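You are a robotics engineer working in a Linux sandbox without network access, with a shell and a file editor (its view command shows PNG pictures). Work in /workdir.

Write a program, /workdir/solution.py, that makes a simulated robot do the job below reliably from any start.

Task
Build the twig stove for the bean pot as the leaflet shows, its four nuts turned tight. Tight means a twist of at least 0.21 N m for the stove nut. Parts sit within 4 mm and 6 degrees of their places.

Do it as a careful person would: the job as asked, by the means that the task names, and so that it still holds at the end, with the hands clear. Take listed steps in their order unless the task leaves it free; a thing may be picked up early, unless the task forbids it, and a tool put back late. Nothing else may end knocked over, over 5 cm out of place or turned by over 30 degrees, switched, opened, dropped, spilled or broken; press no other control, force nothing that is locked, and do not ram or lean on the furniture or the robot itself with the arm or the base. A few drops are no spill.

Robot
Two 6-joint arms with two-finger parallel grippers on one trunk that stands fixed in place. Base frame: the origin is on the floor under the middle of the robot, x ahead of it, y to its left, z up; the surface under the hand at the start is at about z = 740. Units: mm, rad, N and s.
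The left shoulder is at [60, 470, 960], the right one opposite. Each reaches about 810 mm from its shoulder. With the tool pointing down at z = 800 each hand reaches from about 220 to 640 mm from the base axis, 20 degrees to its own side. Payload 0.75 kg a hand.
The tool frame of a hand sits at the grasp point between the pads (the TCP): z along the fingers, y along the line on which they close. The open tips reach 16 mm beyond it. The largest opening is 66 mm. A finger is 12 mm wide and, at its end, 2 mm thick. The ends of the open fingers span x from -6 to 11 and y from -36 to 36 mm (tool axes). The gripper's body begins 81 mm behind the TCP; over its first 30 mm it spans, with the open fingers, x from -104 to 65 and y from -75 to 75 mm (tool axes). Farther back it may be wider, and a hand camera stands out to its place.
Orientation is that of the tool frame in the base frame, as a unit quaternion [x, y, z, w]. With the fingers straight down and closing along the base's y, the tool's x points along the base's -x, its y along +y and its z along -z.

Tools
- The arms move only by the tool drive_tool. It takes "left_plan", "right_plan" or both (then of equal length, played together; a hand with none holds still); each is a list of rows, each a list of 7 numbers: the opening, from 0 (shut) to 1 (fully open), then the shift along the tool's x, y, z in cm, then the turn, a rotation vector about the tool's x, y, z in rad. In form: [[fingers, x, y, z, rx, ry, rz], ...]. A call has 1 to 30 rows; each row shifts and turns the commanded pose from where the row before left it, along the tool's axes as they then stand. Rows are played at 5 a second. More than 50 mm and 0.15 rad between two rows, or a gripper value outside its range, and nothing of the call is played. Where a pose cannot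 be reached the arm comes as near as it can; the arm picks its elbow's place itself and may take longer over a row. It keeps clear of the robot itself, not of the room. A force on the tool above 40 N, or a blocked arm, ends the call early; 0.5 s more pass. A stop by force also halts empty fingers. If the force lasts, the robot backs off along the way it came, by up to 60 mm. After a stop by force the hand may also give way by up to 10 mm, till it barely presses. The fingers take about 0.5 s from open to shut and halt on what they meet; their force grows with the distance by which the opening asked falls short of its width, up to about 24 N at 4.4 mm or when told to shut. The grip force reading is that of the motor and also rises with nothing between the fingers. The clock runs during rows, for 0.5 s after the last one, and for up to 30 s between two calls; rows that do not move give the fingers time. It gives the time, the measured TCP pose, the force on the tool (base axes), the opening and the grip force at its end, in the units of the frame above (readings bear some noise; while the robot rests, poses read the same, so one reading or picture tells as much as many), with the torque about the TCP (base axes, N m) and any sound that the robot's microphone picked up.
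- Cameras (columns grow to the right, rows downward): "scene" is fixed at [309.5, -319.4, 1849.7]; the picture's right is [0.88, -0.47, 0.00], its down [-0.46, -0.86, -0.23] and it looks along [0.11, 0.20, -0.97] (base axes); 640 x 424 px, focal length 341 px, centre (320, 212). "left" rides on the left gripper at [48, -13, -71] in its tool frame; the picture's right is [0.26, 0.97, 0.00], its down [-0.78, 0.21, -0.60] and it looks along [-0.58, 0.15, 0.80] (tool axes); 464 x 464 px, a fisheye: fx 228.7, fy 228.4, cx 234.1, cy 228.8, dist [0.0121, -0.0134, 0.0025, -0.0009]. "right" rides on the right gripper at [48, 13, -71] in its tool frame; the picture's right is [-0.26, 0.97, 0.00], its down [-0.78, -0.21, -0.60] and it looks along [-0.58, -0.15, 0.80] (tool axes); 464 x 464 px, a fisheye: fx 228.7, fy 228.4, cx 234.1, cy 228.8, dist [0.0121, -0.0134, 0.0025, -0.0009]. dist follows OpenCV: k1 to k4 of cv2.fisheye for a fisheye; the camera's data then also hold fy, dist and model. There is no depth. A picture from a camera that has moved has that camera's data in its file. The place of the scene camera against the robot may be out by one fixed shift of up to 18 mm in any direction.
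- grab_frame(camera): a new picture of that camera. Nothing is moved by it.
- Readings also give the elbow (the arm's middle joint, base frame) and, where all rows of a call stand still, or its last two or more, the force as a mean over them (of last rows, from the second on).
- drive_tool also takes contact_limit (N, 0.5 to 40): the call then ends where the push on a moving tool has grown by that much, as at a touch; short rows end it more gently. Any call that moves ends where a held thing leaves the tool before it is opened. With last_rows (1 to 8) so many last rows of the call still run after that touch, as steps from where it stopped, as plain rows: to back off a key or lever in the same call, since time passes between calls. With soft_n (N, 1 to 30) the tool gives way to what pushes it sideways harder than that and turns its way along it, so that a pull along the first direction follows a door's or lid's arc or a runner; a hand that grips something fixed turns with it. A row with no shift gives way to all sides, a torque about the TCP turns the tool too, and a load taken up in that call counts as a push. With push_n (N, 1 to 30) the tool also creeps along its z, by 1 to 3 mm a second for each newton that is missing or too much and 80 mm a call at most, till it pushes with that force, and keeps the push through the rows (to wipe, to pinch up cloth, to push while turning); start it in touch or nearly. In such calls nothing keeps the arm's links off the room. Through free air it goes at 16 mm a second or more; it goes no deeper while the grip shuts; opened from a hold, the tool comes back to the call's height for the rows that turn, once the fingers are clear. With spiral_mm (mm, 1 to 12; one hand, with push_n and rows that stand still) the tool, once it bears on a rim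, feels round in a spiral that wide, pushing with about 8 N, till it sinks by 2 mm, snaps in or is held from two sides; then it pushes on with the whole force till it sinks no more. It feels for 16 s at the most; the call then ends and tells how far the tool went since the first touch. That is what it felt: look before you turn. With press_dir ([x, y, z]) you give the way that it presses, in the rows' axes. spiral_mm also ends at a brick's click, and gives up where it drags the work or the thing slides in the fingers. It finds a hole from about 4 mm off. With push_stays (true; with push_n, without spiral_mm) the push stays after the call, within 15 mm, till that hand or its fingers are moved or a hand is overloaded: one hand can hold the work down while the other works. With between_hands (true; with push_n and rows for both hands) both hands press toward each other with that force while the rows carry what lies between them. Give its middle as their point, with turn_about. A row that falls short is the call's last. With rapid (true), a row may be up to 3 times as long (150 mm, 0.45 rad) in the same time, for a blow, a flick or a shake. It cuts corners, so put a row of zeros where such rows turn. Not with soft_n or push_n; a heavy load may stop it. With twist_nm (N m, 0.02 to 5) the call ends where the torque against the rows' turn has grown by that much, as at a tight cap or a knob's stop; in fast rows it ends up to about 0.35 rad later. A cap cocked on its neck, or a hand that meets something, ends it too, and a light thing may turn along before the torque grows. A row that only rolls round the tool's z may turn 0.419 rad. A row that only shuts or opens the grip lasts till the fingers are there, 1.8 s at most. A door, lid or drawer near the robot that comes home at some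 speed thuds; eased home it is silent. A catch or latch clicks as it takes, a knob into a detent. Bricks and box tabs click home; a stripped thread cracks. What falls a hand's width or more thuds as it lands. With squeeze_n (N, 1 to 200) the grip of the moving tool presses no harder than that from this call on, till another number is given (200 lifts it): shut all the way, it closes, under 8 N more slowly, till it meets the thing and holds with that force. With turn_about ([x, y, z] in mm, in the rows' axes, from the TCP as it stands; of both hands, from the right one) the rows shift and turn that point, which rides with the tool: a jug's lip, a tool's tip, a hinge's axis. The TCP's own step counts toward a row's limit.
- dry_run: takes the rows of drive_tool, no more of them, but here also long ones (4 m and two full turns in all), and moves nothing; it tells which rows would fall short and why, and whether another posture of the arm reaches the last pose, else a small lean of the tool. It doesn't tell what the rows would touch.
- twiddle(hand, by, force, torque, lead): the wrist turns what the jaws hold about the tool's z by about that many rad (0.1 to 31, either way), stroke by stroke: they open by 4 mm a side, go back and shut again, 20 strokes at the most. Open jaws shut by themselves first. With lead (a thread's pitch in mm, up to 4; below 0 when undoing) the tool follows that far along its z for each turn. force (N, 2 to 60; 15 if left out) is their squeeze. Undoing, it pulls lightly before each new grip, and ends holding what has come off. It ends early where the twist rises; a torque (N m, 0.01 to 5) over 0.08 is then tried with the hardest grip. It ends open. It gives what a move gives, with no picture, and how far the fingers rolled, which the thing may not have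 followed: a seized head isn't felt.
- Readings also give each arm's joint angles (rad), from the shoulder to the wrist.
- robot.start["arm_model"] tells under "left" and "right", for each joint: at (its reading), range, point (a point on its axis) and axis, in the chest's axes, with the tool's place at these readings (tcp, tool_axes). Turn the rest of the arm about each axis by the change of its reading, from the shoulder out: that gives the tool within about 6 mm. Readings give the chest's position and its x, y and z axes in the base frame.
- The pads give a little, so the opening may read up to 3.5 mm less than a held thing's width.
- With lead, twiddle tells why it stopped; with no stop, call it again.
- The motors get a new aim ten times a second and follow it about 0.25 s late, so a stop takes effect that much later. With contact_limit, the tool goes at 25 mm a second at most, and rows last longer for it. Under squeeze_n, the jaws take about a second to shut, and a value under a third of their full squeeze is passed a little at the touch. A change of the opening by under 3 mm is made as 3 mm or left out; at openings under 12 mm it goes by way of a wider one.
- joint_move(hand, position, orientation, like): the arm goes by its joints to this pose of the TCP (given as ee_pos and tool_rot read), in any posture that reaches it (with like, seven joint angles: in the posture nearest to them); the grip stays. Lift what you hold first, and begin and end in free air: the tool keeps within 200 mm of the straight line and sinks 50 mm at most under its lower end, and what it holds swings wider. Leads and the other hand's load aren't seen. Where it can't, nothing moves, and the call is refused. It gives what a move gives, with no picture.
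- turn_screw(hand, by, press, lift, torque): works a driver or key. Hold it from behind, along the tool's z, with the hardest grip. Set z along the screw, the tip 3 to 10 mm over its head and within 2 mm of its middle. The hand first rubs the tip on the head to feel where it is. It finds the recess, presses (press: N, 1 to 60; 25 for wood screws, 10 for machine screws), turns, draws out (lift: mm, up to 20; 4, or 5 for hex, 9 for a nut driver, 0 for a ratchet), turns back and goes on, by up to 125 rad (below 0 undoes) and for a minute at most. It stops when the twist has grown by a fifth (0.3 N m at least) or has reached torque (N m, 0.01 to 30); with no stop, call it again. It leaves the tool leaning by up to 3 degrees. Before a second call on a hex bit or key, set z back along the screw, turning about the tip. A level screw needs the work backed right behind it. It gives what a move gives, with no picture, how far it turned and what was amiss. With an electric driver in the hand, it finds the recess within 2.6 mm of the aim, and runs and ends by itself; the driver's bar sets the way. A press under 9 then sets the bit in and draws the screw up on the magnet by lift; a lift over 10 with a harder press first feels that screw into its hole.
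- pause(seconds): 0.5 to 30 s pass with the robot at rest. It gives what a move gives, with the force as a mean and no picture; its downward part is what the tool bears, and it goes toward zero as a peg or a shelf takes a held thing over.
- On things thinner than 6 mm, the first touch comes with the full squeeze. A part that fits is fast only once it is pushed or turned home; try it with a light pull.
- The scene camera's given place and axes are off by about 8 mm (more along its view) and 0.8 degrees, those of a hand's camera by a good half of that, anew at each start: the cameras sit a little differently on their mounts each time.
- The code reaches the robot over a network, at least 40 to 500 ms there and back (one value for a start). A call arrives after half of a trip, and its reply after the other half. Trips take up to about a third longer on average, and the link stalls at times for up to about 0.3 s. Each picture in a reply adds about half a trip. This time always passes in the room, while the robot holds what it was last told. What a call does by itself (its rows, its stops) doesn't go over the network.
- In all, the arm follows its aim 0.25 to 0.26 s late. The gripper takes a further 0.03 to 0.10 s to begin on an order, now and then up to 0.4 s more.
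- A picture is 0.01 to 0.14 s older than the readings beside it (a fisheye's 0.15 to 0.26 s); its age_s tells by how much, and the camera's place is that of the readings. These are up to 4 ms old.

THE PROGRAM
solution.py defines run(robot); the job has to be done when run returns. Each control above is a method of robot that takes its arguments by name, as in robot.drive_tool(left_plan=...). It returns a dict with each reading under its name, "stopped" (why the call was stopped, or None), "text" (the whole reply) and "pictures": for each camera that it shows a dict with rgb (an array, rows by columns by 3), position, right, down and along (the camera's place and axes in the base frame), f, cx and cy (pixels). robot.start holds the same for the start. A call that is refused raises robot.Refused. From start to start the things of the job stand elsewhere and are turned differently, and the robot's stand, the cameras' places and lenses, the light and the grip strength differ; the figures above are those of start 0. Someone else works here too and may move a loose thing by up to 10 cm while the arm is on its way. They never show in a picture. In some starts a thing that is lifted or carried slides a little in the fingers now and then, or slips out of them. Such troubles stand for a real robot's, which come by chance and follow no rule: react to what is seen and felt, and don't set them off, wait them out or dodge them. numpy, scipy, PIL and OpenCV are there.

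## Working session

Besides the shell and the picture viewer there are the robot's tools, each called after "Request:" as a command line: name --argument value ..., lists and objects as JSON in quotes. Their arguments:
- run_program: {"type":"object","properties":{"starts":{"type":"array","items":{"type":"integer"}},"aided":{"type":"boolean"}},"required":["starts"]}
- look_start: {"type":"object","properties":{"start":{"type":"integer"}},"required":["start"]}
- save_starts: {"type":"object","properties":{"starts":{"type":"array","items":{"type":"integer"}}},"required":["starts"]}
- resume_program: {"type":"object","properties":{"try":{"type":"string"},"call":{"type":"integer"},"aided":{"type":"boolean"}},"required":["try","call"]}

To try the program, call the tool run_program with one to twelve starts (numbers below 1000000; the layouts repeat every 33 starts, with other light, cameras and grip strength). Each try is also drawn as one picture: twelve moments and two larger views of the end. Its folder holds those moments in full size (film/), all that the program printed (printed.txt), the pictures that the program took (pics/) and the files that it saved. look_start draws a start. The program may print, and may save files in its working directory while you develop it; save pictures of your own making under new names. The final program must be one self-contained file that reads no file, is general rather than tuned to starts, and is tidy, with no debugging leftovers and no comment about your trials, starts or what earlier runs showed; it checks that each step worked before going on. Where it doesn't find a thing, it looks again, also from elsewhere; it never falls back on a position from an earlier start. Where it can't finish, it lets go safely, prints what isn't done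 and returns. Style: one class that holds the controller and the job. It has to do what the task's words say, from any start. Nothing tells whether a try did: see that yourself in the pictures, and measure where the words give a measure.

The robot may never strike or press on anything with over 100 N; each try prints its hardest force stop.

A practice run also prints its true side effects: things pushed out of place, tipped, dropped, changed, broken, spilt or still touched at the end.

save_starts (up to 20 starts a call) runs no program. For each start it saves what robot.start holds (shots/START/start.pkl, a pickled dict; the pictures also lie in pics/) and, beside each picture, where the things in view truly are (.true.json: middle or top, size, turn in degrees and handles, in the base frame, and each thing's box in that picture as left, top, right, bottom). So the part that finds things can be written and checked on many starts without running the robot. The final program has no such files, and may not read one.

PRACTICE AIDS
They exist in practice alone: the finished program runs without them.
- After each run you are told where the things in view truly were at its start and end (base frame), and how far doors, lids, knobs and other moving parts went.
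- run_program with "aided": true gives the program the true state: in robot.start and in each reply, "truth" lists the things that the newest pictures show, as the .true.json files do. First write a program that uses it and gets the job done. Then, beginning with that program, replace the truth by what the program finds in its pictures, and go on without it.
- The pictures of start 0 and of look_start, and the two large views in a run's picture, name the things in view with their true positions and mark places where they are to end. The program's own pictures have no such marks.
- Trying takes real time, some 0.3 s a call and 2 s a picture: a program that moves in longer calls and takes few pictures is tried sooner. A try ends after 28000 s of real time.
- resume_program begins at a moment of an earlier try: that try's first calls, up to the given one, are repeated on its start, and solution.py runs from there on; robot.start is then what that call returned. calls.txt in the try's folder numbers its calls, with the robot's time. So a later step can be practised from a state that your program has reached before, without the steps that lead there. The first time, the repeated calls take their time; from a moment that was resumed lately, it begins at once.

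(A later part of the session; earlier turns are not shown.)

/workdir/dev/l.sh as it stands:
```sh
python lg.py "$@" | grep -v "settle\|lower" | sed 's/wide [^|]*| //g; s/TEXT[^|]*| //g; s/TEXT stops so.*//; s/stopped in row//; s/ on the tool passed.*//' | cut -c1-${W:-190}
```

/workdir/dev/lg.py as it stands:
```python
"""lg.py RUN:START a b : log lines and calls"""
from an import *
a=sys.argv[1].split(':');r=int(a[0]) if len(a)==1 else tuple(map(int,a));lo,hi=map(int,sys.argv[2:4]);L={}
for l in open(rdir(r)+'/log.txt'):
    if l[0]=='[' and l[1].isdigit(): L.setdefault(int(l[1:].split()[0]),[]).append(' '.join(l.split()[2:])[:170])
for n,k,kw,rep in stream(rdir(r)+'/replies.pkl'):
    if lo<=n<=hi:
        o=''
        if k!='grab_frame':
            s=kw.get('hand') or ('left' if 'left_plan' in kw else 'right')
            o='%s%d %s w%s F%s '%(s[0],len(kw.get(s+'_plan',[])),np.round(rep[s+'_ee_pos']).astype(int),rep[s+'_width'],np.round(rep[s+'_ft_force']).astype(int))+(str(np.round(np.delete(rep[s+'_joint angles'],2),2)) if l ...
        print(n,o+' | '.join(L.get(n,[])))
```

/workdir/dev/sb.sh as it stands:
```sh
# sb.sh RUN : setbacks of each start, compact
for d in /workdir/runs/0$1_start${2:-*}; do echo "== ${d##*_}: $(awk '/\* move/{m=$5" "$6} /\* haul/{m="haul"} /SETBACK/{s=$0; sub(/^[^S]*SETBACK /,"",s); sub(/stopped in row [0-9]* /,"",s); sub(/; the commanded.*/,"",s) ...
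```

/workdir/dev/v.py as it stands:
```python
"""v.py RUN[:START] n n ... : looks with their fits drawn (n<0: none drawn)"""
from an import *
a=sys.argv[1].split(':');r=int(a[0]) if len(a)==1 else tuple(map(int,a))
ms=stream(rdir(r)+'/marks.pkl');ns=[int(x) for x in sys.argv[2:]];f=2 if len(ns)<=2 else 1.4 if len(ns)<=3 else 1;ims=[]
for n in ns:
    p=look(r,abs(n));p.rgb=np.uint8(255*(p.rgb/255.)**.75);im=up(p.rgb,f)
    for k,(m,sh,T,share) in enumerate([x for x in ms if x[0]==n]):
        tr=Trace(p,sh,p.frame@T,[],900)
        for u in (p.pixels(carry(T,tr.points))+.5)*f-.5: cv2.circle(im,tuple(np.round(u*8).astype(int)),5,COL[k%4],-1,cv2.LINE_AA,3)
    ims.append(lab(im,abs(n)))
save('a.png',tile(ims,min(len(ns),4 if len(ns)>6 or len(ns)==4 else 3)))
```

Request:
run_program --starts '[107,108,109,111,112,114,139,134]' --aided true

```text
start 107: the program ran to its end; ended at 2613 s after 1212 calls; force stops 2, the hardest at 52 N; side effects: none; picture: runs/058_start107/film.png
truly, at the start (base frame, mm): stove base middle [418.0, -12.0, 821.0], turned -89.0 degrees; ash pan middle [239.0, 3.0, 763.0], turned 2.0 degrees; fire grate middle [350.0, 152.0, 766.0], turned -89.0 degrees; fire brick middle [463.0, -142.0, 795.0], turned 1.0 degrees; fire brick middle [463.0, -190.0, 795.0], turned 1.0 degrees; fire brick middle [464.0, -238.0, 795.0], turned 1.0 degrees; stove wall middle [460.0, -405.0, 801.0], turned 1.0 degrees; stove wall middle [460.0, -365.0, 801.0], turned 1.0 degrees; stove wall middle [460.0, -325.0, 801.0], turned 1.0 degrees; stove front middle [459.0, -285.0, 801.0], turned 1.0 degrees; stove top middle [438.0, 316.0, 771.0], turned -89.0 degrees; pot rest middle [380.0, -226.0, 774.0], turned 45.0 degrees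; pot rest middle [216.0, -245.0, 762.0], turned -120.0 degrees; pot rest middle [260.0, -253.0, 774.0], turned -113.0 degrees; pot rest middle [210.0, -151.0, 762.0], turned -55.0 degrees; twig bar middle [221.0, -327.0, 764.0], turned 134.0 degrees
truly, at the end (base frame, mm): stove base middle [418.0, -12.0, 821.0], turned -89.0 degrees; ash pan middle [440.0, -11.0, 783.0], turned -90.0 degrees; fire grate middle [439.0, -10.0, 801.0], turned -90.0 degrees; fire brick middle [501.0, -10.0, 815.0], turned 91.0 degrees; fire brick middle [442.0, -70.0, 815.0], turned -180.0 degrees; stove wall middle [442.0, -87.0, 821.0], turned -179.0 degrees; stove wall middle [441.0, 64.0, 821.0], turned 0.0 degrees; stove front middle [367.0, -13.0, 821.0], turned 91.0 degrees; stove top middle [443.0, -13.0, 881.0], turned -90.0 degrees; pot rest middle [444.0, -73.0, 884.0], turned 133.0 degrees; pot rest middle [382.0, -13.0, 884.0], turned 62.0 degrees; pot rest middle [442.0, 48.0, 884.0], turned -149.0 degrees; pot rest middle [504.0, -12.0, 884.0], turned 143.0 degrees; twig bar middle [204.0, -340.0, 751.0], turned 121.0 degrees; stove nut middle [518.0, -86.0, 882.0], turned -136.0 degrees; stove nut middle [368.0, -87.0, 882.0], turned -77.0 degrees

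start 108: the program ran to its end; ended at 2143 s after 1105 calls; force stops 2, the hardest at 40 N; side effects: none; picture: runs/058_start108/film.png
truly, at the start (base frame, mm): stove base middle [519.0, -108.0, 821.0], turned -90.0 degrees; ash pan middle [564.0, 39.0, 763.0], turned -4.0 degrees; fire grate middle [452.0, 57.0, 766.0], turned -90.0 degrees; fire brick middle [562.0, -238.0, 795.0], turned 0.0 degrees; fire brick middle [562.0, -286.0, 795.0], turned 0.0 degrees; fire brick middle [562.0, -334.0, 795.0], turned 0.0 degrees; stove wall middle [557.0, -501.0, 801.0], turned 0.0 degrees; stove wall middle [557.0, -461.0, 801.0], turned 0.0 degrees; stove wall middle [557.0, -421.0, 801.0], turned 0.0 degrees; stove front middle [557.0, -381.0, 801.0], turned 0.0 degrees; stove top middle [542.0, 220.0, 771.0], turned -90.0 degrees; pot rest middle [465.0, -271.0, 774.0], turned 17.0 degrees; pot rest middle [326.0, -343.0, 774.0], turned 45.0 degrees; pot rest middle [447.0, -418.0, 774.0], turned -20.0 degrees; pot rest middle [323.0, -452.0, 774.0], turned 15.0 degrees; twig bar middle [360.0, -321.0, 770.0], turned 91.0 degrees
truly, at the end (base frame, mm): stove base middle [457.0, -14.0, 821.0], turned -117.0 degrees; ash pan middle [479.0, -24.0, 783.0], turned -27.0 degrees; fire grate middle [479.0, -25.0, 801.0], turned 63.0 degrees; fire brick middle [530.0, -51.0, 815.0], turned 63.0 degrees; fire brick middle [505.0, 28.0, 815.0], turned 153.0 degrees; fire brick middle [450.0, -78.0, 815.0], turned 153.0 degrees; stove wall middle [444.0, -92.0, 821.0], turned 153.0 degrees; stove wall middle [511.0, 43.0, 821.0], turned 153.0 degrees; stove wall middle [545.0, -58.0, 821.0], turned 63.0 degrees; stove top middle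 [478.0, -26.0, 881.0], turned -117.0 degrees; pot rest middle [531.0, -54.0, 884.0], turned -136.0 degrees; pot rest middle [424.0, 2.0, 884.0], turned -113.0 degrees; pot rest middle [505.0, 28.0, 884.0], turned 74.0 degrees; pot rest middle [450.0, -80.0, 884.0], turned -124.0 degrees; twig bar middle [378.0, 27.0, 790.0], turned -117.0 degrees; stove nut middle [579.0, 8.0, 882.0], turned -98.0 degrees

start 109: the program ran to its end; ended at 774 s after 465 calls; force stops 0; side effects: none; picture: runs/058_start109/film.png
truly, at the start (base frame, mm): stove base middle [400.0, -96.0, 821.0], turned 92.0 degrees; ash pan middle [477.0, 57.0, 763.0], turned -90.0 degrees; fire grate middle [352.0, 57.0, 766.0], turned -90.0 degrees; fire brick middle [462.0, -238.0, 795.0], turned 0.0 degrees; fire brick middle [462.0, -286.0, 795.0], turned 0.0 degrees; fire brick middle [462.0, -334.0, 795.0], turned 0.0 degrees; stove wall middle [457.0, -501.0, 801.0], turned 0.0 degrees; stove wall middle [457.0, -461.0, 801.0], turned 0.0 degrees; stove wall middle [457.0, -421.0, 801.0], turned 0.0 degrees; stove front middle [457.0, -381.0, 801.0], turned 0.0 degrees; stove top middle [442.0, 220.0, 771.0], turned -90.0 degrees; pot rest middle [328.0, -479.0, 774.0], turned 89.0 degrees; pot rest middle [389.0, -227.0, 774.0], turned 63.0 degrees; pot rest middle [259.0, -88.0, 774.0], turned -7.0 degrees; pot rest middle [395.0, -529.0, 774.0], turned -67.0 degrees; twig bar middle [259.0, -461.0, 770.0], turned 28.0 degrees
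truly, at the end (base frame, mm): stove base middle [339.0, -90.0, 821.0], turned 90.0 degrees; ash pan middle [316.0, -91.0, 783.0], turned -90.0 degrees; fire grate middle [315.0, -90.0, 801.0], turned -90.0 degrees; fire brick middle [257.0, -90.0, 815.0], turned 90.0 degrees; fire brick middle [315.0, -150.0, 815.0], turned 1.0 degrees; fire brick middle [315.0, -32.0, 815.0], turned -1.0 degrees; stove wall middle [316.0, -15.0, 821.0], turned 0.0 degrees; stove wall middle [407.0, -259.0, 763.0], turned -14.0 degrees; stove wall middle [316.0, -164.0, 821.0], turned -180.0 degrees; stove front middle [457.0, -380.0, 801.0], turned 0.0 degrees; stove top middle [442.0, 220.0, 771.0], turned -90.0 degrees; pot rest middle [328.0, -479.0, 774.0], turned 89.0 degrees; pot rest middle [297.0, -292.0, 777.0], turned 160.0 degrees; pot rest middle [297.0, -344.0, 777.0], turned -24.0 degrees; pot rest middle [395.0, -529.0, 774.0], turned -67.0 degrees; twig bar middle [259.0, -461.0, 770.0], turned 28.0 degrees

start 111: the program ran to its end; ended at 1531 s after 805 calls; force stops 0; side effects: none; picture: runs/058_start111/film.png
truly, at the start (base frame, mm): stove base middle [417.0, -53.0, 821.0], turned -89.0 degrees; ash pan middle [472.0, 113.0, 763.0], turned -89.0 degrees; fire grate middle [368.0, 128.0, 766.0], turned -177.0 degrees; fire brick middle [463.0, -182.0, 795.0], turned 1.0 degrees; fire brick middle [464.0, -230.0, 795.0], turned 1.0 degrees; fire brick middle [465.0, -278.0, 795.0], turned 1.0 degrees; stove wall middle [463.0, -445.0, 801.0], turned 1.0 degrees; stove wall middle [462.0, -405.0, 801.0], turned 1.0 degrees; stove wall middle [461.0, -365.0, 801.0], turned 1.0 degrees; stove front middle [461.0, -325.0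, 801.0], turned 1.0 degrees; stove top middle [434.0, 275.0, 771.0], turned -89.0 degrees; pot rest middle [346.0, -311.0, 774.0], turned 37.0 degrees; pot rest middle [239.0, -317.0, 774.0], turned 16.0 degrees; pot rest middle [234.0, -88.0, 774.0], turned 144.0 degrees; pot rest middle [236.0, -256.0, 774.0], turned -37.0 degrees; twig bar middle [251.0, -530.0, 746.0], turned 17.0 degrees
truly, at the end (base frame, mm): stove base middle [417.0, -53.0, 821.0], turned -89.0 degrees; ash pan middle [440.0, -53.0, 783.0], turned 1.0 degrees; fire grate middle [442.0, -54.0, 801.0], turned -89.0 degrees; fire brick middle [441.0, 7.0, 815.0], turned 1.0 degrees; fire brick middle [499.0, -51.0, 815.0], turned 91.0 degrees; fire brick middle [442.0, -112.0, 815.0], turned 1.0 degrees; stove wall middle [441.0, -128.0, 821.0], turned -179.0 degrees; stove wall middle [440.0, 22.0, 821.0], turned -179.0 degrees; stove front middle [366.0, -55.0, 821.0], turned -89.0 degrees; stove top middle [439.0, -51.0, 881.0], turned 91.0 degrees; pot rest middle [440.0, -112.0, 884.0], turned 112.0 degrees; pot rest middle [437.0, 9.0, 884.0], turned -41.0 degrees; pot rest middle [378.0, -53.0, 884.0], turned -74.0 degrees; pot rest middle [500.0, -50.0, 884.0], turned -167.0 degrees; twig bar middle [329.0, -55.0, 790.0], turned -89.0 degrees; stove nut middle [517.0, -127.0, 882.0], turned -158.0 degrees

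start 112: the program ran to its end; ended at 2390 s after 1174 calls; force stops 0; side effects: none; picture: runs/058_start112/film.png
truly, at the start (base frame, mm): stove base middle [464.0, -59.0, 821.0], turned -90.0 degrees; ash pan middle [524.0, 105.0, 763.0], turned -90.0 degrees; fire grate middle [399.0, 106.0, 766.0], turned -90.0 degrees; fire brick middle [507.0, -190.0, 795.0], turned 0.0 degrees; fire brick middle [506.0, -238.0, 795.0], turned 0.0 degrees; fire brick middle [506.0, -286.0, 795.0], turned 0.0 degrees; stove wall middle [500.0, -453.0, 801.0], turned 0.0 degrees; stove wall middle [500.0, -413.0, 801.0], turned 0.0 degrees; stove wall middle [500.0, -373.0, 801.0], turned 0.0 degrees; stove front middle [501.0, -333.0, 801.0], turned 0.0 degrees; stove top middle [490.0, 268.0, 771.0], turned -90.0 degrees; pot rest middle [261.0, -111.0, 762.0], turned -55.0 degrees; pot rest middle [327.0, 9.0, 774.0], turned 146.0 degrees; pot rest middle [271.0, -47.0, 774.0], turned 81.0 degrees; pot rest middle [409.0, -283.0, 774.0], turned -150.0 degrees; twig bar middle [297.0, -468.0, 770.0], turned 140.0 degrees
truly, at the end (base frame, mm): stove base middle [422.0, -50.0, 821.0], turned -90.0 degrees; ash pan middle [446.0, -50.0, 783.0], turned -90.0 degrees; fire grate middle [446.0, -49.0, 801.0], turned -90.0 degrees; fire brick middle [504.0, -50.0, 815.0], turned 90.0 degrees; fire brick middle [447.0, 9.0, 815.0], turned 0.0 degrees; fire brick middle [445.0, -108.0, 815.0], turned 180.0 degrees; stove wall middle [446.0, 25.0, 821.0], turned 0.0 degrees; stove wall middle [446.0, -125.0, 821.0], turned 180.0 degrees; stove front middle [370.0, -49.0, 821.0], turned -90.0 degrees; stove top middle [446.0, -51.0, 881.0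], turned -179.0 degrees; pot rest middle [385.0, -51.0, 884.0], turned 109.0 degrees; pot rest middle [447.0, -112.0, 884.0], turned 2.0 degrees; pot rest middle [446.0, 11.0, 884.0], turned 85.0 degrees; pot rest middle [508.0, -49.0, 884.0], turned 153.0 degrees; twig bar middle [332.0, -50.0, 790.0], turned -90.0 degrees; stove nut middle [520.0, -125.0, 882.0], turned -73.0 degrees

start 114: the program ran to its end; ended at 1409 s after 867 calls; force stops 0; side effects: none; picture: runs/058_start114/film.png
truly, at the start (base frame, mm): stove base middle [419.0, -8.0, 821.0], turned -90.0 degrees; ash pan middle [426.0, 159.0, 763.0], turned 75.0 degrees; fire grate middle [273.0, 190.0, 766.0], turned 121.0 degrees; fire brick middle [462.0, -138.0, 795.0], turned 0.0 degrees; fire brick middle [462.0, -186.0, 795.0], turned 0.0 degrees; fire brick middle [462.0, -234.0, 795.0], turned 0.0 degrees; stove wall middle [457.0, -401.0, 801.0], turned 0.0 degrees; stove wall middle [457.0, -361.0, 801.0], turned 0.0 degrees; stove wall middle [457.0, -321.0, 801.0], turned 0.0 degrees; stove front middle [457.0, -281.0, 801.0], turned 0.0 degrees; stove top middle [442.0, 320.0, 771.0], turned -90.0 degrees; pot rest middle [235.0, -265.0, 774.0], turned -159.0 degrees; pot rest middle [252.0, -172.0, 774.0], turned 11.0 degrees; pot rest middle [250.0, -92.0, 774.0], turned 62.0 degrees; twig bar middle [255.0, -384.0, 770.0], turned 85.0 degrees; stove nut middle [234.0, 95.0, 759.0], turned -26.0 degrees
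truly, at the end (base frame, mm): stove base middle [419.0, -6.0, 821.0], turned -90.0 degrees; ash pan middle [444.0, -8.0, 783.0], turned 180.0 degrees; fire grate middle [444.0, -9.0, 801.0], turned -90.0 degrees; fire brick middle [502.0, -7.0, 815.0], turned 90.0 degrees; fire brick middle [443.0, 52.0, 815.0], turned 0.0 degrees; fire brick middle [442.0, -66.0, 815.0], turned 180.0 degrees; stove wall middle [428.0, 219.0, 770.0], turned -141.0 degrees; stove wall middle [457.0, -358.0, 801.0], turned 0.0 degrees; stove wall middle [442.0, -81.0, 821.0], turned 180.0 degrees; stove front middle [457.0, -278.0, 801.0], turned 0.0 degrees; stove top middle [443.0, 322.0, 771.0], turned -90.0 degrees; pot rest middle [235.0, -264.0, 774.0], turned -159.0 degrees; pot rest middle [252.0, -171.0, 774.0], turned 11.0 degrees; pot rest middle [250.0, -91.0, 774.0], turned 63.0 degrees; pot rest middle [436.0, -453.0, 762.0], turned -130.0 degrees; twig bar middle [255.0, -383.0, 770.0], turned 85.0 degrees

start 139: the program ran to its end; ended at 1851 s after 950 calls; force stops 0; side effects: none; picture: runs/058_start139/film.png
truly, at the start (base frame, mm): stove base middle [519.0, -8.0, 821.0], turned -90.0 degrees; ash pan middle [577.0, 157.0, 763.0], turned -90.0 degrees; fire grate middle [452.0, 157.0, 766.0], turned -90.0 degrees; fire brick middle [562.0, -138.0, 795.0], turned 0.0 degrees; fire brick middle [562.0, -186.0, 795.0], turned 0.0 degrees; fire brick middle [562.0, -234.0, 795.0], turned 0.0 degrees; stove wall middle [557.0, -401.0, 801.0], turned 0.0 degrees; stove wall middle [557.0, -361.0, 801.0], turned 0.0 degrees; stove wall middle [557.0, -321.0, 801.0], turned 0.0 degrees; stove front middle [557.0, -281.0, 801.0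], turned 0.0 degrees; stove top middle [542.0, 320.0, 771.0], turned -90.0 degrees; pot rest middle [336.0, -160.0, 774.0], turned 116.0 degrees; pot rest middle [447.0, -271.0, 774.0], turned 48.0 degrees; pot rest middle [635.0, -140.0, 774.0], turned -170.0 degrees; pot rest middle [347.0, -265.0, 774.0], turned -32.0 degrees; twig bar middle [420.0, -463.0, 758.0], turned 4.0 degrees
truly, at the end (base frame, mm): stove base middle [434.0, 15.0, 821.0], turned -90.0 degrees; ash pan middle [458.0, 14.0, 783.0], turned -90.0 degrees; fire grate middle [459.0, 14.0, 801.0], turned 90.0 degrees; fire brick middle [516.0, 15.0, 815.0], turned 91.0 degrees; fire brick middle [458.0, -43.0, 815.0], turned 0.0 degrees; stove wall middle [458.0, -60.0, 821.0], turned -180.0 degrees; stove wall middle [532.0, 14.0, 821.0], turned 90.0 degrees; stove front middle [382.0, 15.0, 821.0], turned 90.0 degrees; stove top middle [457.0, 17.0, 881.0], turned -90.0 degrees; pot rest middle [397.0, 16.0, 884.0], turned 33.0 degrees; pot rest middle [458.0, -44.0, 884.0], turned -62.0 degrees; pot rest middle [519.0, 16.0, 884.0], turned 169.0 degrees; pot rest middle [457.0, 78.0, 884.0], turned -2.0 degrees; twig bar middle [345.0, 15.0, 790.0], turned 90.0 degrees; stove nut middle [532.0, 90.0, 882.0], turned 81.0 degrees; stove nut middle [382.0, 90.0, 882.0], turned -153.0 degrees

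start 134: the program ran to its end; ended at 831 s after 500 calls; force stops 1, the hardest at 40 N; side effects: stove wall2 is still touched; picture: runs/058_start134/film.png
truly, at the start (base frame, mm): stove base middle [519.0, -8.0, 821.0], turned -90.0 degrees; ash pan middle [577.0, 157.0, 763.0], turned -90.0 degrees; fire grate middle [452.0, 157.0, 766.0], turned -90.0 degrees; fire brick middle [562.0, -138.0, 795.0], turned 0.0 degrees; fire brick middle [562.0, -186.0, 795.0], turned 0.0 degrees; fire brick middle [562.0, -234.0, 795.0], turned 0.0 degrees; stove wall middle [557.0, -401.0, 801.0], turned 0.0 degrees; stove wall middle [557.0, -361.0, 801.0], turned 0.0 degrees; stove wall middle [557.0, -321.0, 801.0], turned 0.0 degrees; stove front middle [557.0, -281.0, 801.0], turned 0.0 degrees; stove top middle [542.0, 320.0, 771.0], turned -90.0 degrees; pot rest middle [360.0, -48.0, 774.0], turned 103.0 degrees; pot rest middle [314.0, -29.0, 762.0], turned 118.0 degrees; pot rest middle [596.0, -466.0, 749.0], turned 0.0 degrees; pot rest middle [364.0, -344.0, 774.0], turned 6.0 degrees; twig bar middle [326.0, -386.0, 764.0], turned -170.0 degrees
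truly, at the end (base frame, mm): stove base middle [431.0, 16.0, 821.0], turned -90.0 degrees; ash pan middle [456.0, 16.0, 783.0], turned -90.0 degrees; fire grate middle [455.0, 17.0, 801.0], turned 90.0 degrees; fire brick middle [514.0, 17.0, 815.0], turned 90.0 degrees; fire brick middle [455.0, -42.0, 815.0], turned 0.0 degrees; fire brick middle [456.0, 74.0, 815.0], turned 0.0 degrees; stove wall middle [454.0, 91.0, 821.0], turned 180.0 degrees; stove wall middle [454.0, -59.0, 821.0], turned 180.0 degrees; stove wall middle [315.0, -452.0, 807.0], turned -92.0 degrees; stove front middle [557.0, -280.0, 801.0], turned 0.0 degrees; stove top middle [542.0, 320.0, 771.0], turned -90.0 degrees; pot rest middle [397.0, -242.0, 777.0], turned 84.0 degrees; pot rest middle [396.0, -193.0, 777.0], turned 59.0 degrees; pot rest middle [596.0, -466.0, 749.0], turned 0.0 degrees; pot rest middle [364.0, -344.0, 774.0], turned 6.0 degrees; twig bar middle [328.0, -401.0, 758.0], turned 178.0 degrees
```

```bash
cd /workdir/dev; sh sb.sh 58
```

```text
== start107: [38] ash pan: (right hand): force|[48] ash pan: (right hand): force|[543] nut: nut is not where it was|[801] twig bar: twig bar has moved|[831] twig bar: twig bar is not where it was|[840] twig bar: twig bar is not where it was|[971] twig bar: twig bar is not where it was|[1009] twig bar: twig bar is not where it was|[1031] twig bar: no hand can take twig bar to its place|[1065] twig bar: twig bar is not where it was|[1080] twig bar: fingers did not get twig bar|[1099] twig bar: a pose was out of reach|[1211] twig bar: twig bar has moved| fitted 18/19
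== start108: [57] ash pan: (left hand): held thing left tool|[100] ash pan: ash pan has moved|[265] nut: (right hand): force|[288] haul: (right hand): force|[560] front: (right hand): held thing left tool| fitted 19/19
== start109: [114] pot rest: (right hand): arm was blocked|[134] haul: (right hand): arm was blocked|[384] wall: (right hand): held thing left tool|[408] wall: no hand can take wall to its place|[415] wall: no hand can take wall to its place|[422] wall: no hand can take wall to its place|[429] wall: no hand can take wall to its place|[436] wall: no hand can take wall to its place|[443] wall: no hand can take wall to its place|[450] wall: no hand can take wall to its place|[457] wall: no hand can take wall to its place|[464] wall: no hand can take wall to its place| fitted 7/19
== start111: [765] twig bar: (right hand): held thing left tool| fitted 19/19
== start112: [110] pot rest: (right hand): arm was blocked|[129] haul: (left hand): arm was blocked|[348] wall: wall has slid in fingers|[369] wall: wall can't be put down as it is held|[438] wall: wall does not go into its place|[492] wall: wall has slid in fingers|[884] nut: (right hand): held thing left tool|[910] nut: nut is not where it was|[1048] pot rest: (right hand): held thing left tool| fitted 19/19
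== start114: [261] wall: wall has slid in fingers|[368] wall: wall has slid in fingers|[505] wall: wall does not go into its place|[622] wall: wall has slid in fingers|[719] wall: wall does not go into its place|[741] wall: wall has slid in fingers|[807] wall: (left hand): held thing left tool|[832] wall: (left hand): held thing left tool|[848] wall: no hand can take wall to its place|[866] wall: fingers did not get wall| fitted 6/19
== start134: [131] pot rest: (left hand): arm was blocked|[303] fire brick: (left hand): force|[464] wall: wall has slid in fingers|[472] wall: wall can't be put down as it is held|[475] wall: wall can't be put down as it is held|[478] wall: wall can't be put down as it is held|[481] wall: wall can't be put down as it is held|[484] wall: wall can't be put down as it is held|[487] wall: wall can't be put down as it is held|[490] wall: wall can't be put down as it is held|[493] wall: wall can't be put down as it is held|[496] wall: wall can't be put down as it is held|[497] wall: wall can't be put down as it is held| fitted 7/19
== start139: [90] nut: (left hand): arm was blocked|[112] haul: (left hand): arm was blocked|[817] pot rest: (right hand): held thing left tool| fitted 19/19
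```

```bash
cd /workdir/dev; W=200 sh l.sh 58:109 372 410 | grep -v '^[0-9]* drift [^|]*$' | head -40; echo; W=220 sh l.sh 58:134 425 475 | grep -E '\*|SETBACK|hold|put|gripped|hover'
```

```text
373 hold 2.7 0.81 454 1.47 [ 0.9 0.3 -1.2 0.2 0.1 0.1] | drift 0.63 1544.96 3.29 [ 2.8 -3.2 0.9 -0.4 -0.4 0.1] | down 0 5.89 0.53 [-0.15 -0.56 0.31] | * inserted stove wall 0 5.89 0.53
374 r1 [320 -20 877] w13.7 F[ -6 -10   0] 
375 r9 [322 -18 919] w13.7 F[ 2  4 -3] 
376 drift 0.64 1935.68 3.18 [ 2.9 -3. 0.4 -0.6 -0.2 0.1] | * seated stove wall 0.8 5.69 [ 0.6 0.4 3.1 0.5 0.1 -0.2] | CHECKPOINT fitted stove wall | * move stove wall 1.51 right 1
377 r17 [ 458 -462  880] w18.6 F[1 1 3] 
378 again stove wall 0.81 407.38 2.12 [ 0.9 1.7 -2.7 -0.6 -0. -0.1]
381 r1 [ 460 -458  849] w2.7 F[-4  0  4] gripped 2.7 2.6 22.0
382 r10 [ 458 -458  882] w2.7 F[ 0  0 -8] 
383 hold 2.7 0.63 524 6.51 [ 3. -0.5 1. -1. -0.7 -0. ] | put 1.29 3
384 r26 [ 292 -122 1000] w0.0 F[0 0 0] SETBACK  22 (right hand): the held thing left the tool; the commanded pose is now the measured one
385 r3 [ 292 -122 1000] w0.0 F[0 1 2] 
386 r1 [ 292 -122 1000] w14.1 F[1 2 1] 
387 r9 [ 292 -122 1045] w14.1 F[ 0  1 -4] 
388 r0 [ 291 -122 1046] w14.1 F[2 2 0] 
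389 r12 [ 358 -136 1000] w66.1 F[-1  0  3] 
391 r11 [ 351 -452  964] w66.1 F[8 0 1] 
392 l17 [325  -3 982] w65.7 F[-5  8  0] 
393 drift 0.73 651.5 2.01 [-2.6 -2.7 0.2 -0.3 0.3 -0.2] | * base 0.59 3768.16 [ 0.3 -0.6 0.2 0.1 0.2 -0. ]
394 l15 [352 458 964] w65.7 F[ 8 -1  0] 
395 r27 [ 286 -144  993] w66.1 F[0 0 3] 
397 r26 [ 351 -454  963] w66.1 F[0 0 4] 
398 l27 [277 -37 970] w65.7 F[1 0 2] 
399 drift 0.82 627.13 2.23 [-3.4 -2.7 -0.7 -0. 0.3 -0.3] | * found stove wall 0.25 1443.56 [-2. 13.1 2.6 -1.2 -0.1 -2.9] | in seat 0.0 0.0 0.0 | * search 0 ['stove wall'] [[425.0, -247.0, 800.0], [459
400 l16 [350 457 964] w65.7 F[ 7  0 -1] 
401 r10 [ 465 -293  907] w66.1 F[-9 -2  0] 
403 r9 [ 498 -468  908] w66.1 F[-10   2   0] 
405 r13 [ 323 -437  881] w66.1 F[ 7  2 -1] 
407 r10 [ 450 -502  883] w66.1 F[-6  1  0] 
408 drift 0.55 3418.24 7.53 [ 0.8 -1.1 -2. -0.3 0.6 0. ] | * search 1 [] [] | * move stove wall inf left 6 | SETBACK no hand can take the stove wall to its place
409 r3 [ 448 -502  882] w66.1 F[4 0 1] 
410 r9 [ 449 -504  920] w66.1 F[ 1  0 -5] 

427 hold 2.9 0.94 412 1.02 [ 0.7 0.1 0.7 -0.2 -0.1 -0.1] | drift 0.69 1474.7 1.43 [ 1.3 0.9 0.1 0.4 -0.1 0.1] | down 0 5.86 1.36 [-0.79 -0.68 0.12] | * inserted stove wall 0 5.86 1.36
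430 drift 0.72 1856.55 2.23 [ 1.8 1.2 0.6 0.5 -0.3 0.1] | * seated stove wall 0.9 3.49 [-0.4 0.6 1.7 0.7 0. -0.1] | CHECKPOINT fitted stove wall | * move stove wall 4.92 right 5
441 r1 [ 522 -306  854] w2.9 F[2 2 1] gripped 2.9 2.6 22.4
443 hold 2.9 0.79 556 2.34 [ 5.2 -0.5 0.2 -0.5 0.2 0.2] | put 1.88 3
445 r5 [518 -12 967] w2.9 F[-1 -1  0] CHECKPOINT hover | joints [ 0.58 0.77 0.94 0.86 1.03 -1.3 ]
446 hold 2.9 0.84 557 3.67 [ 4.7 -0.6 1. -0.5 1.7 0. ] | drift 0.75 653.23 1.21 [ 1.1 0.7 -0.1 -0. -0.3 0.3]
451 hold 2.9 0.81 546 12.25 [ 4.4 -0.5 0.6 -0.5 6.8 1.1] | drift 0.7 704.93 0.26 [ 1.1 0.7 -0.6 0. -0.1 -0.1]
464 hold 2.9 0.64 578 23.93 [ 3.4 -0.1 -5.4 -0.1 31.4 1. ] | drift 0.68 708.13 0.67 [ 1.4 0.6 -0.3 0.2 -0.3 -0.1] | in 0 115.24 47.55 [24.33 -1.53 -0.79] | SETBACK the stove wall has slid in the fingers
472 drift 0.58 1231.05 5.35 [ 1.7 4. 0.3 -0.1 0. 0.4] | * base 0.51 3975.87 [ 0.4 2.1 1.2 1. -0.5 0.1] | put inf None | SETBACK the stove wall can't be put down as it is held
475 l0 [ 444  110 1013] w65.9 F[ 0  0 -5] put inf None | SETBACK the stove wall can't be put down as it is held
```

```bash
cd /workdir/dev; W=250 sh l.sh 58:114 195 400 | grep -E '\*|SETBACK|hold|put|gripped|hover' | sed 's/| drift [^|]*//'
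```

```text
203 hold 2.6 0.79 454 0.92 [ 0.7 0.1 -1.5 -0.3 -0.9 -0.4] | in 0 76.45 2.29 [ 0.7 -1.16 -0.42]
208 hold 2.6 0.89 400 0.37 [ 0.8 -0. -2. -0.2 0.1 -0. ] | down 0 2.23 1.62 [ 0.19 -0.61 0.2 ] | * inserted stove wall 0 2.23 1.62
211 drift 0.59 1683.74 1.77 [ 1.7 0. 0.5 0.4 -0.2 0.1] | * seated stove wall 0.77 5.45 [ 0. 2.4 -2. -0.3 -0. -0.1] | CHECKPOINT fitted stove wall | * move stove wall 3.46 right 1
219 r1 [ 480 -399  848] w2.6 F[15  3  0] gripped 2.6 2.6 22.1
221 hold 2.6 0.61 427 0.11 [-0.6 -0. -2.2 -0. 0. 0.1] | put 3.24 3
223 r3 [520 -31 977] w2.6 F[-3 -3 -1] CHECKPOINT hover | joints [0.6 0.84 0.66 0.56 1.3 2.06]
224 hold 2.6 0.71 427 5.54 [ 0.6 0.7 -5.6 0.2 -2.1 -0.3] 
229 hold 2.6 0.75 430 5.65 [ 0.4 0.9 -6.9 0.2 -2.5 -0.3] 
234 hold 2.6 0.75 435 10.15 [ 0.9 1. -8.3 1. -2. -0.3] | in 0 104.82 4.03 [-0.54 -1.17 -0.2 ]
239 hold 2.6 0.75 426 7.92 [ 0.6 1. -7.9 0.5 -1.8 -0.6] 
246 hold 2.6 0.69 453 13.77 [-0.4 0.9 -6.8 0.5 3.8 -0.3] | in 1 106.18 18.3 [-5.41 0.32 0.61]
251 hold 2.6 0.71 457 4.79 [-0.7 0.7 -7.2 0.7 3.9 -0.1] 
261 hold 2.6 0.7 477 6.44 [-1.8 1.3 -8.3 1.3 15.8 -0.7] | in 2 110.78 17.91 [-12.3 0.53 -1.19] | SETBACK the stove wall has slid in the fingers
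269 drift 0.6 1199.45 1.48 [ 1. 2.6 0.3 0.1 -0.1 -0.1] | * base 0.5 4931.67 [ 0.4 -0.4 -2.4 0.1 0.1 0.3] | put 6.28 3
271 r24 [369 -31 973] w2.6 F[2 0 7] CHECKPOINT hover | joints [0.87 0.45 1.26 0.27 1.16 2.33]
272 hold 2.6 0.7 487 12.58 [-5.2 0.5 -2. 1. 18.5 0.1] 
277 hold 2.6 0.74 494 3.85 [-2.4 0.5 -0.5 0.4 18. -0.1] 
283 hold 2.6 0.72 509 5.41 [-1.3 0.3 1. 1.2 19.3 0. ] | in 0 99.34 2.17 [-0.81 -0.99 -0.35]
285 hold 2.6 0.73 511 0.88 [-1.5 0.3 1. 0.3 19.5 -0.2] 
295 hold 2.9 0.68 514 9.61 [-1.3 0.1 0.5 1.6 22.3 -0.3] | in 1 97.6 2.48 [-2.46 -0.71 0.19]
300 hold 2.6 0.72 511 0.49 [-2.1 0.1 0.7 0.1 21. -0.2] 
312 hold 2.6 0.79 493 0.5 [-2.9 0.1 0.5 -0.2 21.1 -0.3] | in 2 74.14 0.92 [ 0.28 -0.21 0.05]
317 hold 2.6 0.91 445 2.25 [-3.9 0.4 -1. -0.4 22.1 0.1] | down 2 4.1 1.45 [-0.12 -0.56 0.28] | * inserted stove wall 2 4.1 1.45
320 drift 0.57 2143.34 3.27 [-0.6 1.7 3.5 0.1 0.2 -0.2] | * seated stove wall 0.87 3.87 [-0.3 0.1 2.4 0.5 0. -0. ] | * move stove wall 3.31 right 1
326 r1 [373 -18 872] w2.6 F[-6 -5  0] gripped 2.6 2.6 21.5
328 hold 2.6 0.68 334 3.21 [ 1.2 0.3 0.2 0.2 -2.8 -0.7] | put 2.66 3
329 r14 [521 -23 979] w2.6 F[10  7 -2] CHECKPOINT hover | joints [0.58 0.78 0.83 0.74 1.14 1.93]
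330 hold 2.6 0.71 318 7.62 [-2.5 0.8 -0.1 0.4 -2.4 -0.6] 
335 hold 2.6 0.7 320 7.27 [-2.5 0.9 -0.5 0.5 -2.8 -0.8] 
340 hold 2.6 0.73 306 6.46 [-3.5 0.7 -0.7 0.4 -2.7 -1. ] | in 0 105.26 2.17 [0.46 0.73 0.22]
345 hold 2.6 0.7 305 5.42 [-4.2 0.8 -1.1 0.7 -2.6 -0.3] 
354 hold 2.9 0.66 338 28.16 [-1.9 0.7 0.6 1.4 6. -0.6] | in 1 106.77 16.68 [-8.49 -0.58 -0.93]
359 hold 2.6 0.69 347 8.93 [-3.3 0.6 0.6 1.5 8.1 -0.2] 
368 hold 2.9 0.58 334 27.29 [-3.2 0. 2. 1. 17.9 -0.3] | in 2 105.54 19.34 [-9.22 0.32 -0.83] | SETBACK the stove wall has slid in the fingers
376 drift 0.58 1223.0 1.38 [ 0.3 2.4 0. -0.1 -0. 0. ] | * base 0.51 4865.06 [ 0.2 0.1 0.3 0.2 -0.1 -0.1] | put 6.32 3
378 r20 [368 -18 982] w2.6 F[0 0 1] CHECKPOINT hover | joints [0.87 0.45 1.26 0.32 1.11 2.31]
379 hold 2.6 0.72 392 0.63 [-3.8 0.2 2.5 0.2 20.2 -0.2] 
383 hold 2.6 0.7 396 0.56 [-3.8 0.2 2.5 0.2 20.1 -0.2] 
391 hold 2.9 0.7 392 4.63 [-3.7 0.1 2.2 1.2 20.7 -0.3] | in 0 98.65 2.37 [-1.59 -0.37 -0.72]
396 hold 2.6 0.69 396 0.61 [-3.9 0.2 2.1 0.2 21.3 -0.3] 
```

```bash
cd /workdir/dev; python v.py 58:114 221 234 340 && python lg.py 58:114 223 247 | cut -c1-210
```

```text
223 r3 [520 -31 977] w2.6 F[-3 -3 -1] CHECKPOINT hover | joints [0.6 0.84 0.66 0.56 1.3 2.06]
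224 hold 2.6 0.71 427 5.54 [ 0.6 0.7 -5.6 0.2 -2.1 -0.3] | wide 0.55 0.57 [-2.9 0.7 -1.7 0.2 -0.1 -0.7] | drift 0.55 868.74 1.8 [-2.4 1.1 -1.5 0.1 0. -0.2]
225 r8 [520 -33 969] w2.6 F[15 10 -2] settle [-2.82 2.98 3.31]
226 r1 [520 -33 970] w2.6 F[11  6 -4] settle [-2.64 2.73 3. ]
227 r1 [514 -27 973] w2.6 F[ 1  0 -7] settle [ 2.55 -3.01 -0.62]
228 r1 [517 -30 972] w2.6 F[17 10 -1] settle [-0.48 0.08 0.18]
229 hold 2.6 0.75 430 5.65 [ 0.4 0.9 -6.9 0.2 -2.5 -0.3] | wide 0.55 0.55 [-1.1 1. -2.5 0.4 0.6 0.1] | drift 0.55 890.28 4.27 [-1. 0.8 -2.2 0.2 0.5 0.1]
230 r1 [518 -30 970] w2.6 F[-7 -5 -1] lower 104.0 [ 1.51 0.18 -106.7 ] [-7.1 -4.6 -0.9]
231 r1 [520 -30 970] w2.9 F[-3 -3  4] lower 101.0 [ -1.16 -0.92 -106.81] [-2.7 -3.4 4.5]
232 r1 [520 -30 970] w2.6 F[10  5  7] lower 98.0 [ -1.12 -1.58 -106.84] [9.5 5. 7.3]
233 r29 [522 -33 967] w2.6 F[ 5  3 -4] rubbed [-2.5 2.39 -3.12] [ 4.9 2.8 -3.5]
234 hold 2.6 0.75 435 10.15 [ 0.9 1. -8.3 1. -2. -0.3] | wide 0.56 0.55 [-3.7 -0.4 -1.8 0.3 0.2 -1.5] | drift 0.56 820.08 1.29 [-2.2 1.4 -1.5 0.2 0.1 -0. ] | in 0 104.82 4.03 [-0.54 -1.17 -0.2 ]
235 r5 [519 -31 968] w2.6 F[17 10 -2] settle [-2.42 2.79 1.74]
236 r1 [519 -31 968] w2.6 F[ 2  0 -6] settle [-2.39 2.8 1.56]
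237 r1 [519 -31 969] w2.6 F[ 4  0 -5] settle [-2.36 2.71 1.27]
238 r1 [518 -30 969] w2.6 F[ 2 -1 -6] settle [-1.66 2. 0.68]
239 hold 2.6 0.75 426 7.92 [ 0.6 1. -7.9 0.5 -1.8 -0.6] | wide 0.57 0.57 [-2. 2.1 -1.4 0.6 0.2 0. ] | drift 0.57 812.64 1.17 [-2.1 1.4 -1. 0.3 0.2 -0.1]
240 r1 [516 -28 972] w2.9 F[-13 -12  -4] lower 104.0 [ 0.89 -1.07 -108.05] [-13.2 -12.4 -4.4]
241 r1 [518 -29 971] w2.6 F[7 1 6] lower 101.0 [ -0.28 -0.76 -106.98] [6.7 1.2 6.3]
242 r1 [519 -30 970] w2.9 F[9 2 8] lower 98.0 [ -1.95 -0.04 -106.05] [9.3 2.5 7.6]
243 r29 [511 -22 966] w2.6 F[10  7 -4] rubbed [ 6.28 -7.98 -2.35] [10.2 7. -4.1]
244 r1 [512 -22 965] w2.6 F[13  8  2] lower 95.0 [ 5.25 -7.75 -101.06] [13.3 7.6 2. ]
245 r29 [511 -21 963] w2.6 F[14  9 -2] rubbed [ 5.65 -8.4 -3.85] [13.9 9. -2.2]
246 hold 2.6 0.69 453 13.77 [-0.4 0.9 -6.8 0.5 3.8 -0.3] | wide 0.52 0.53 [-1. 2.2 -1.4 0.6 0.8 0.5] | drift 0.52 961.85 5.31 [-0.8 1.7 -0.9 0.4 0.6 0.4] | in 1 106.18 18.3 [-5.41 0.32 0.61]
247 r12 [513 -22 973] w2.6 F[-12  -8  -5] settle [ 6.58 -6.14 -0.72]
```

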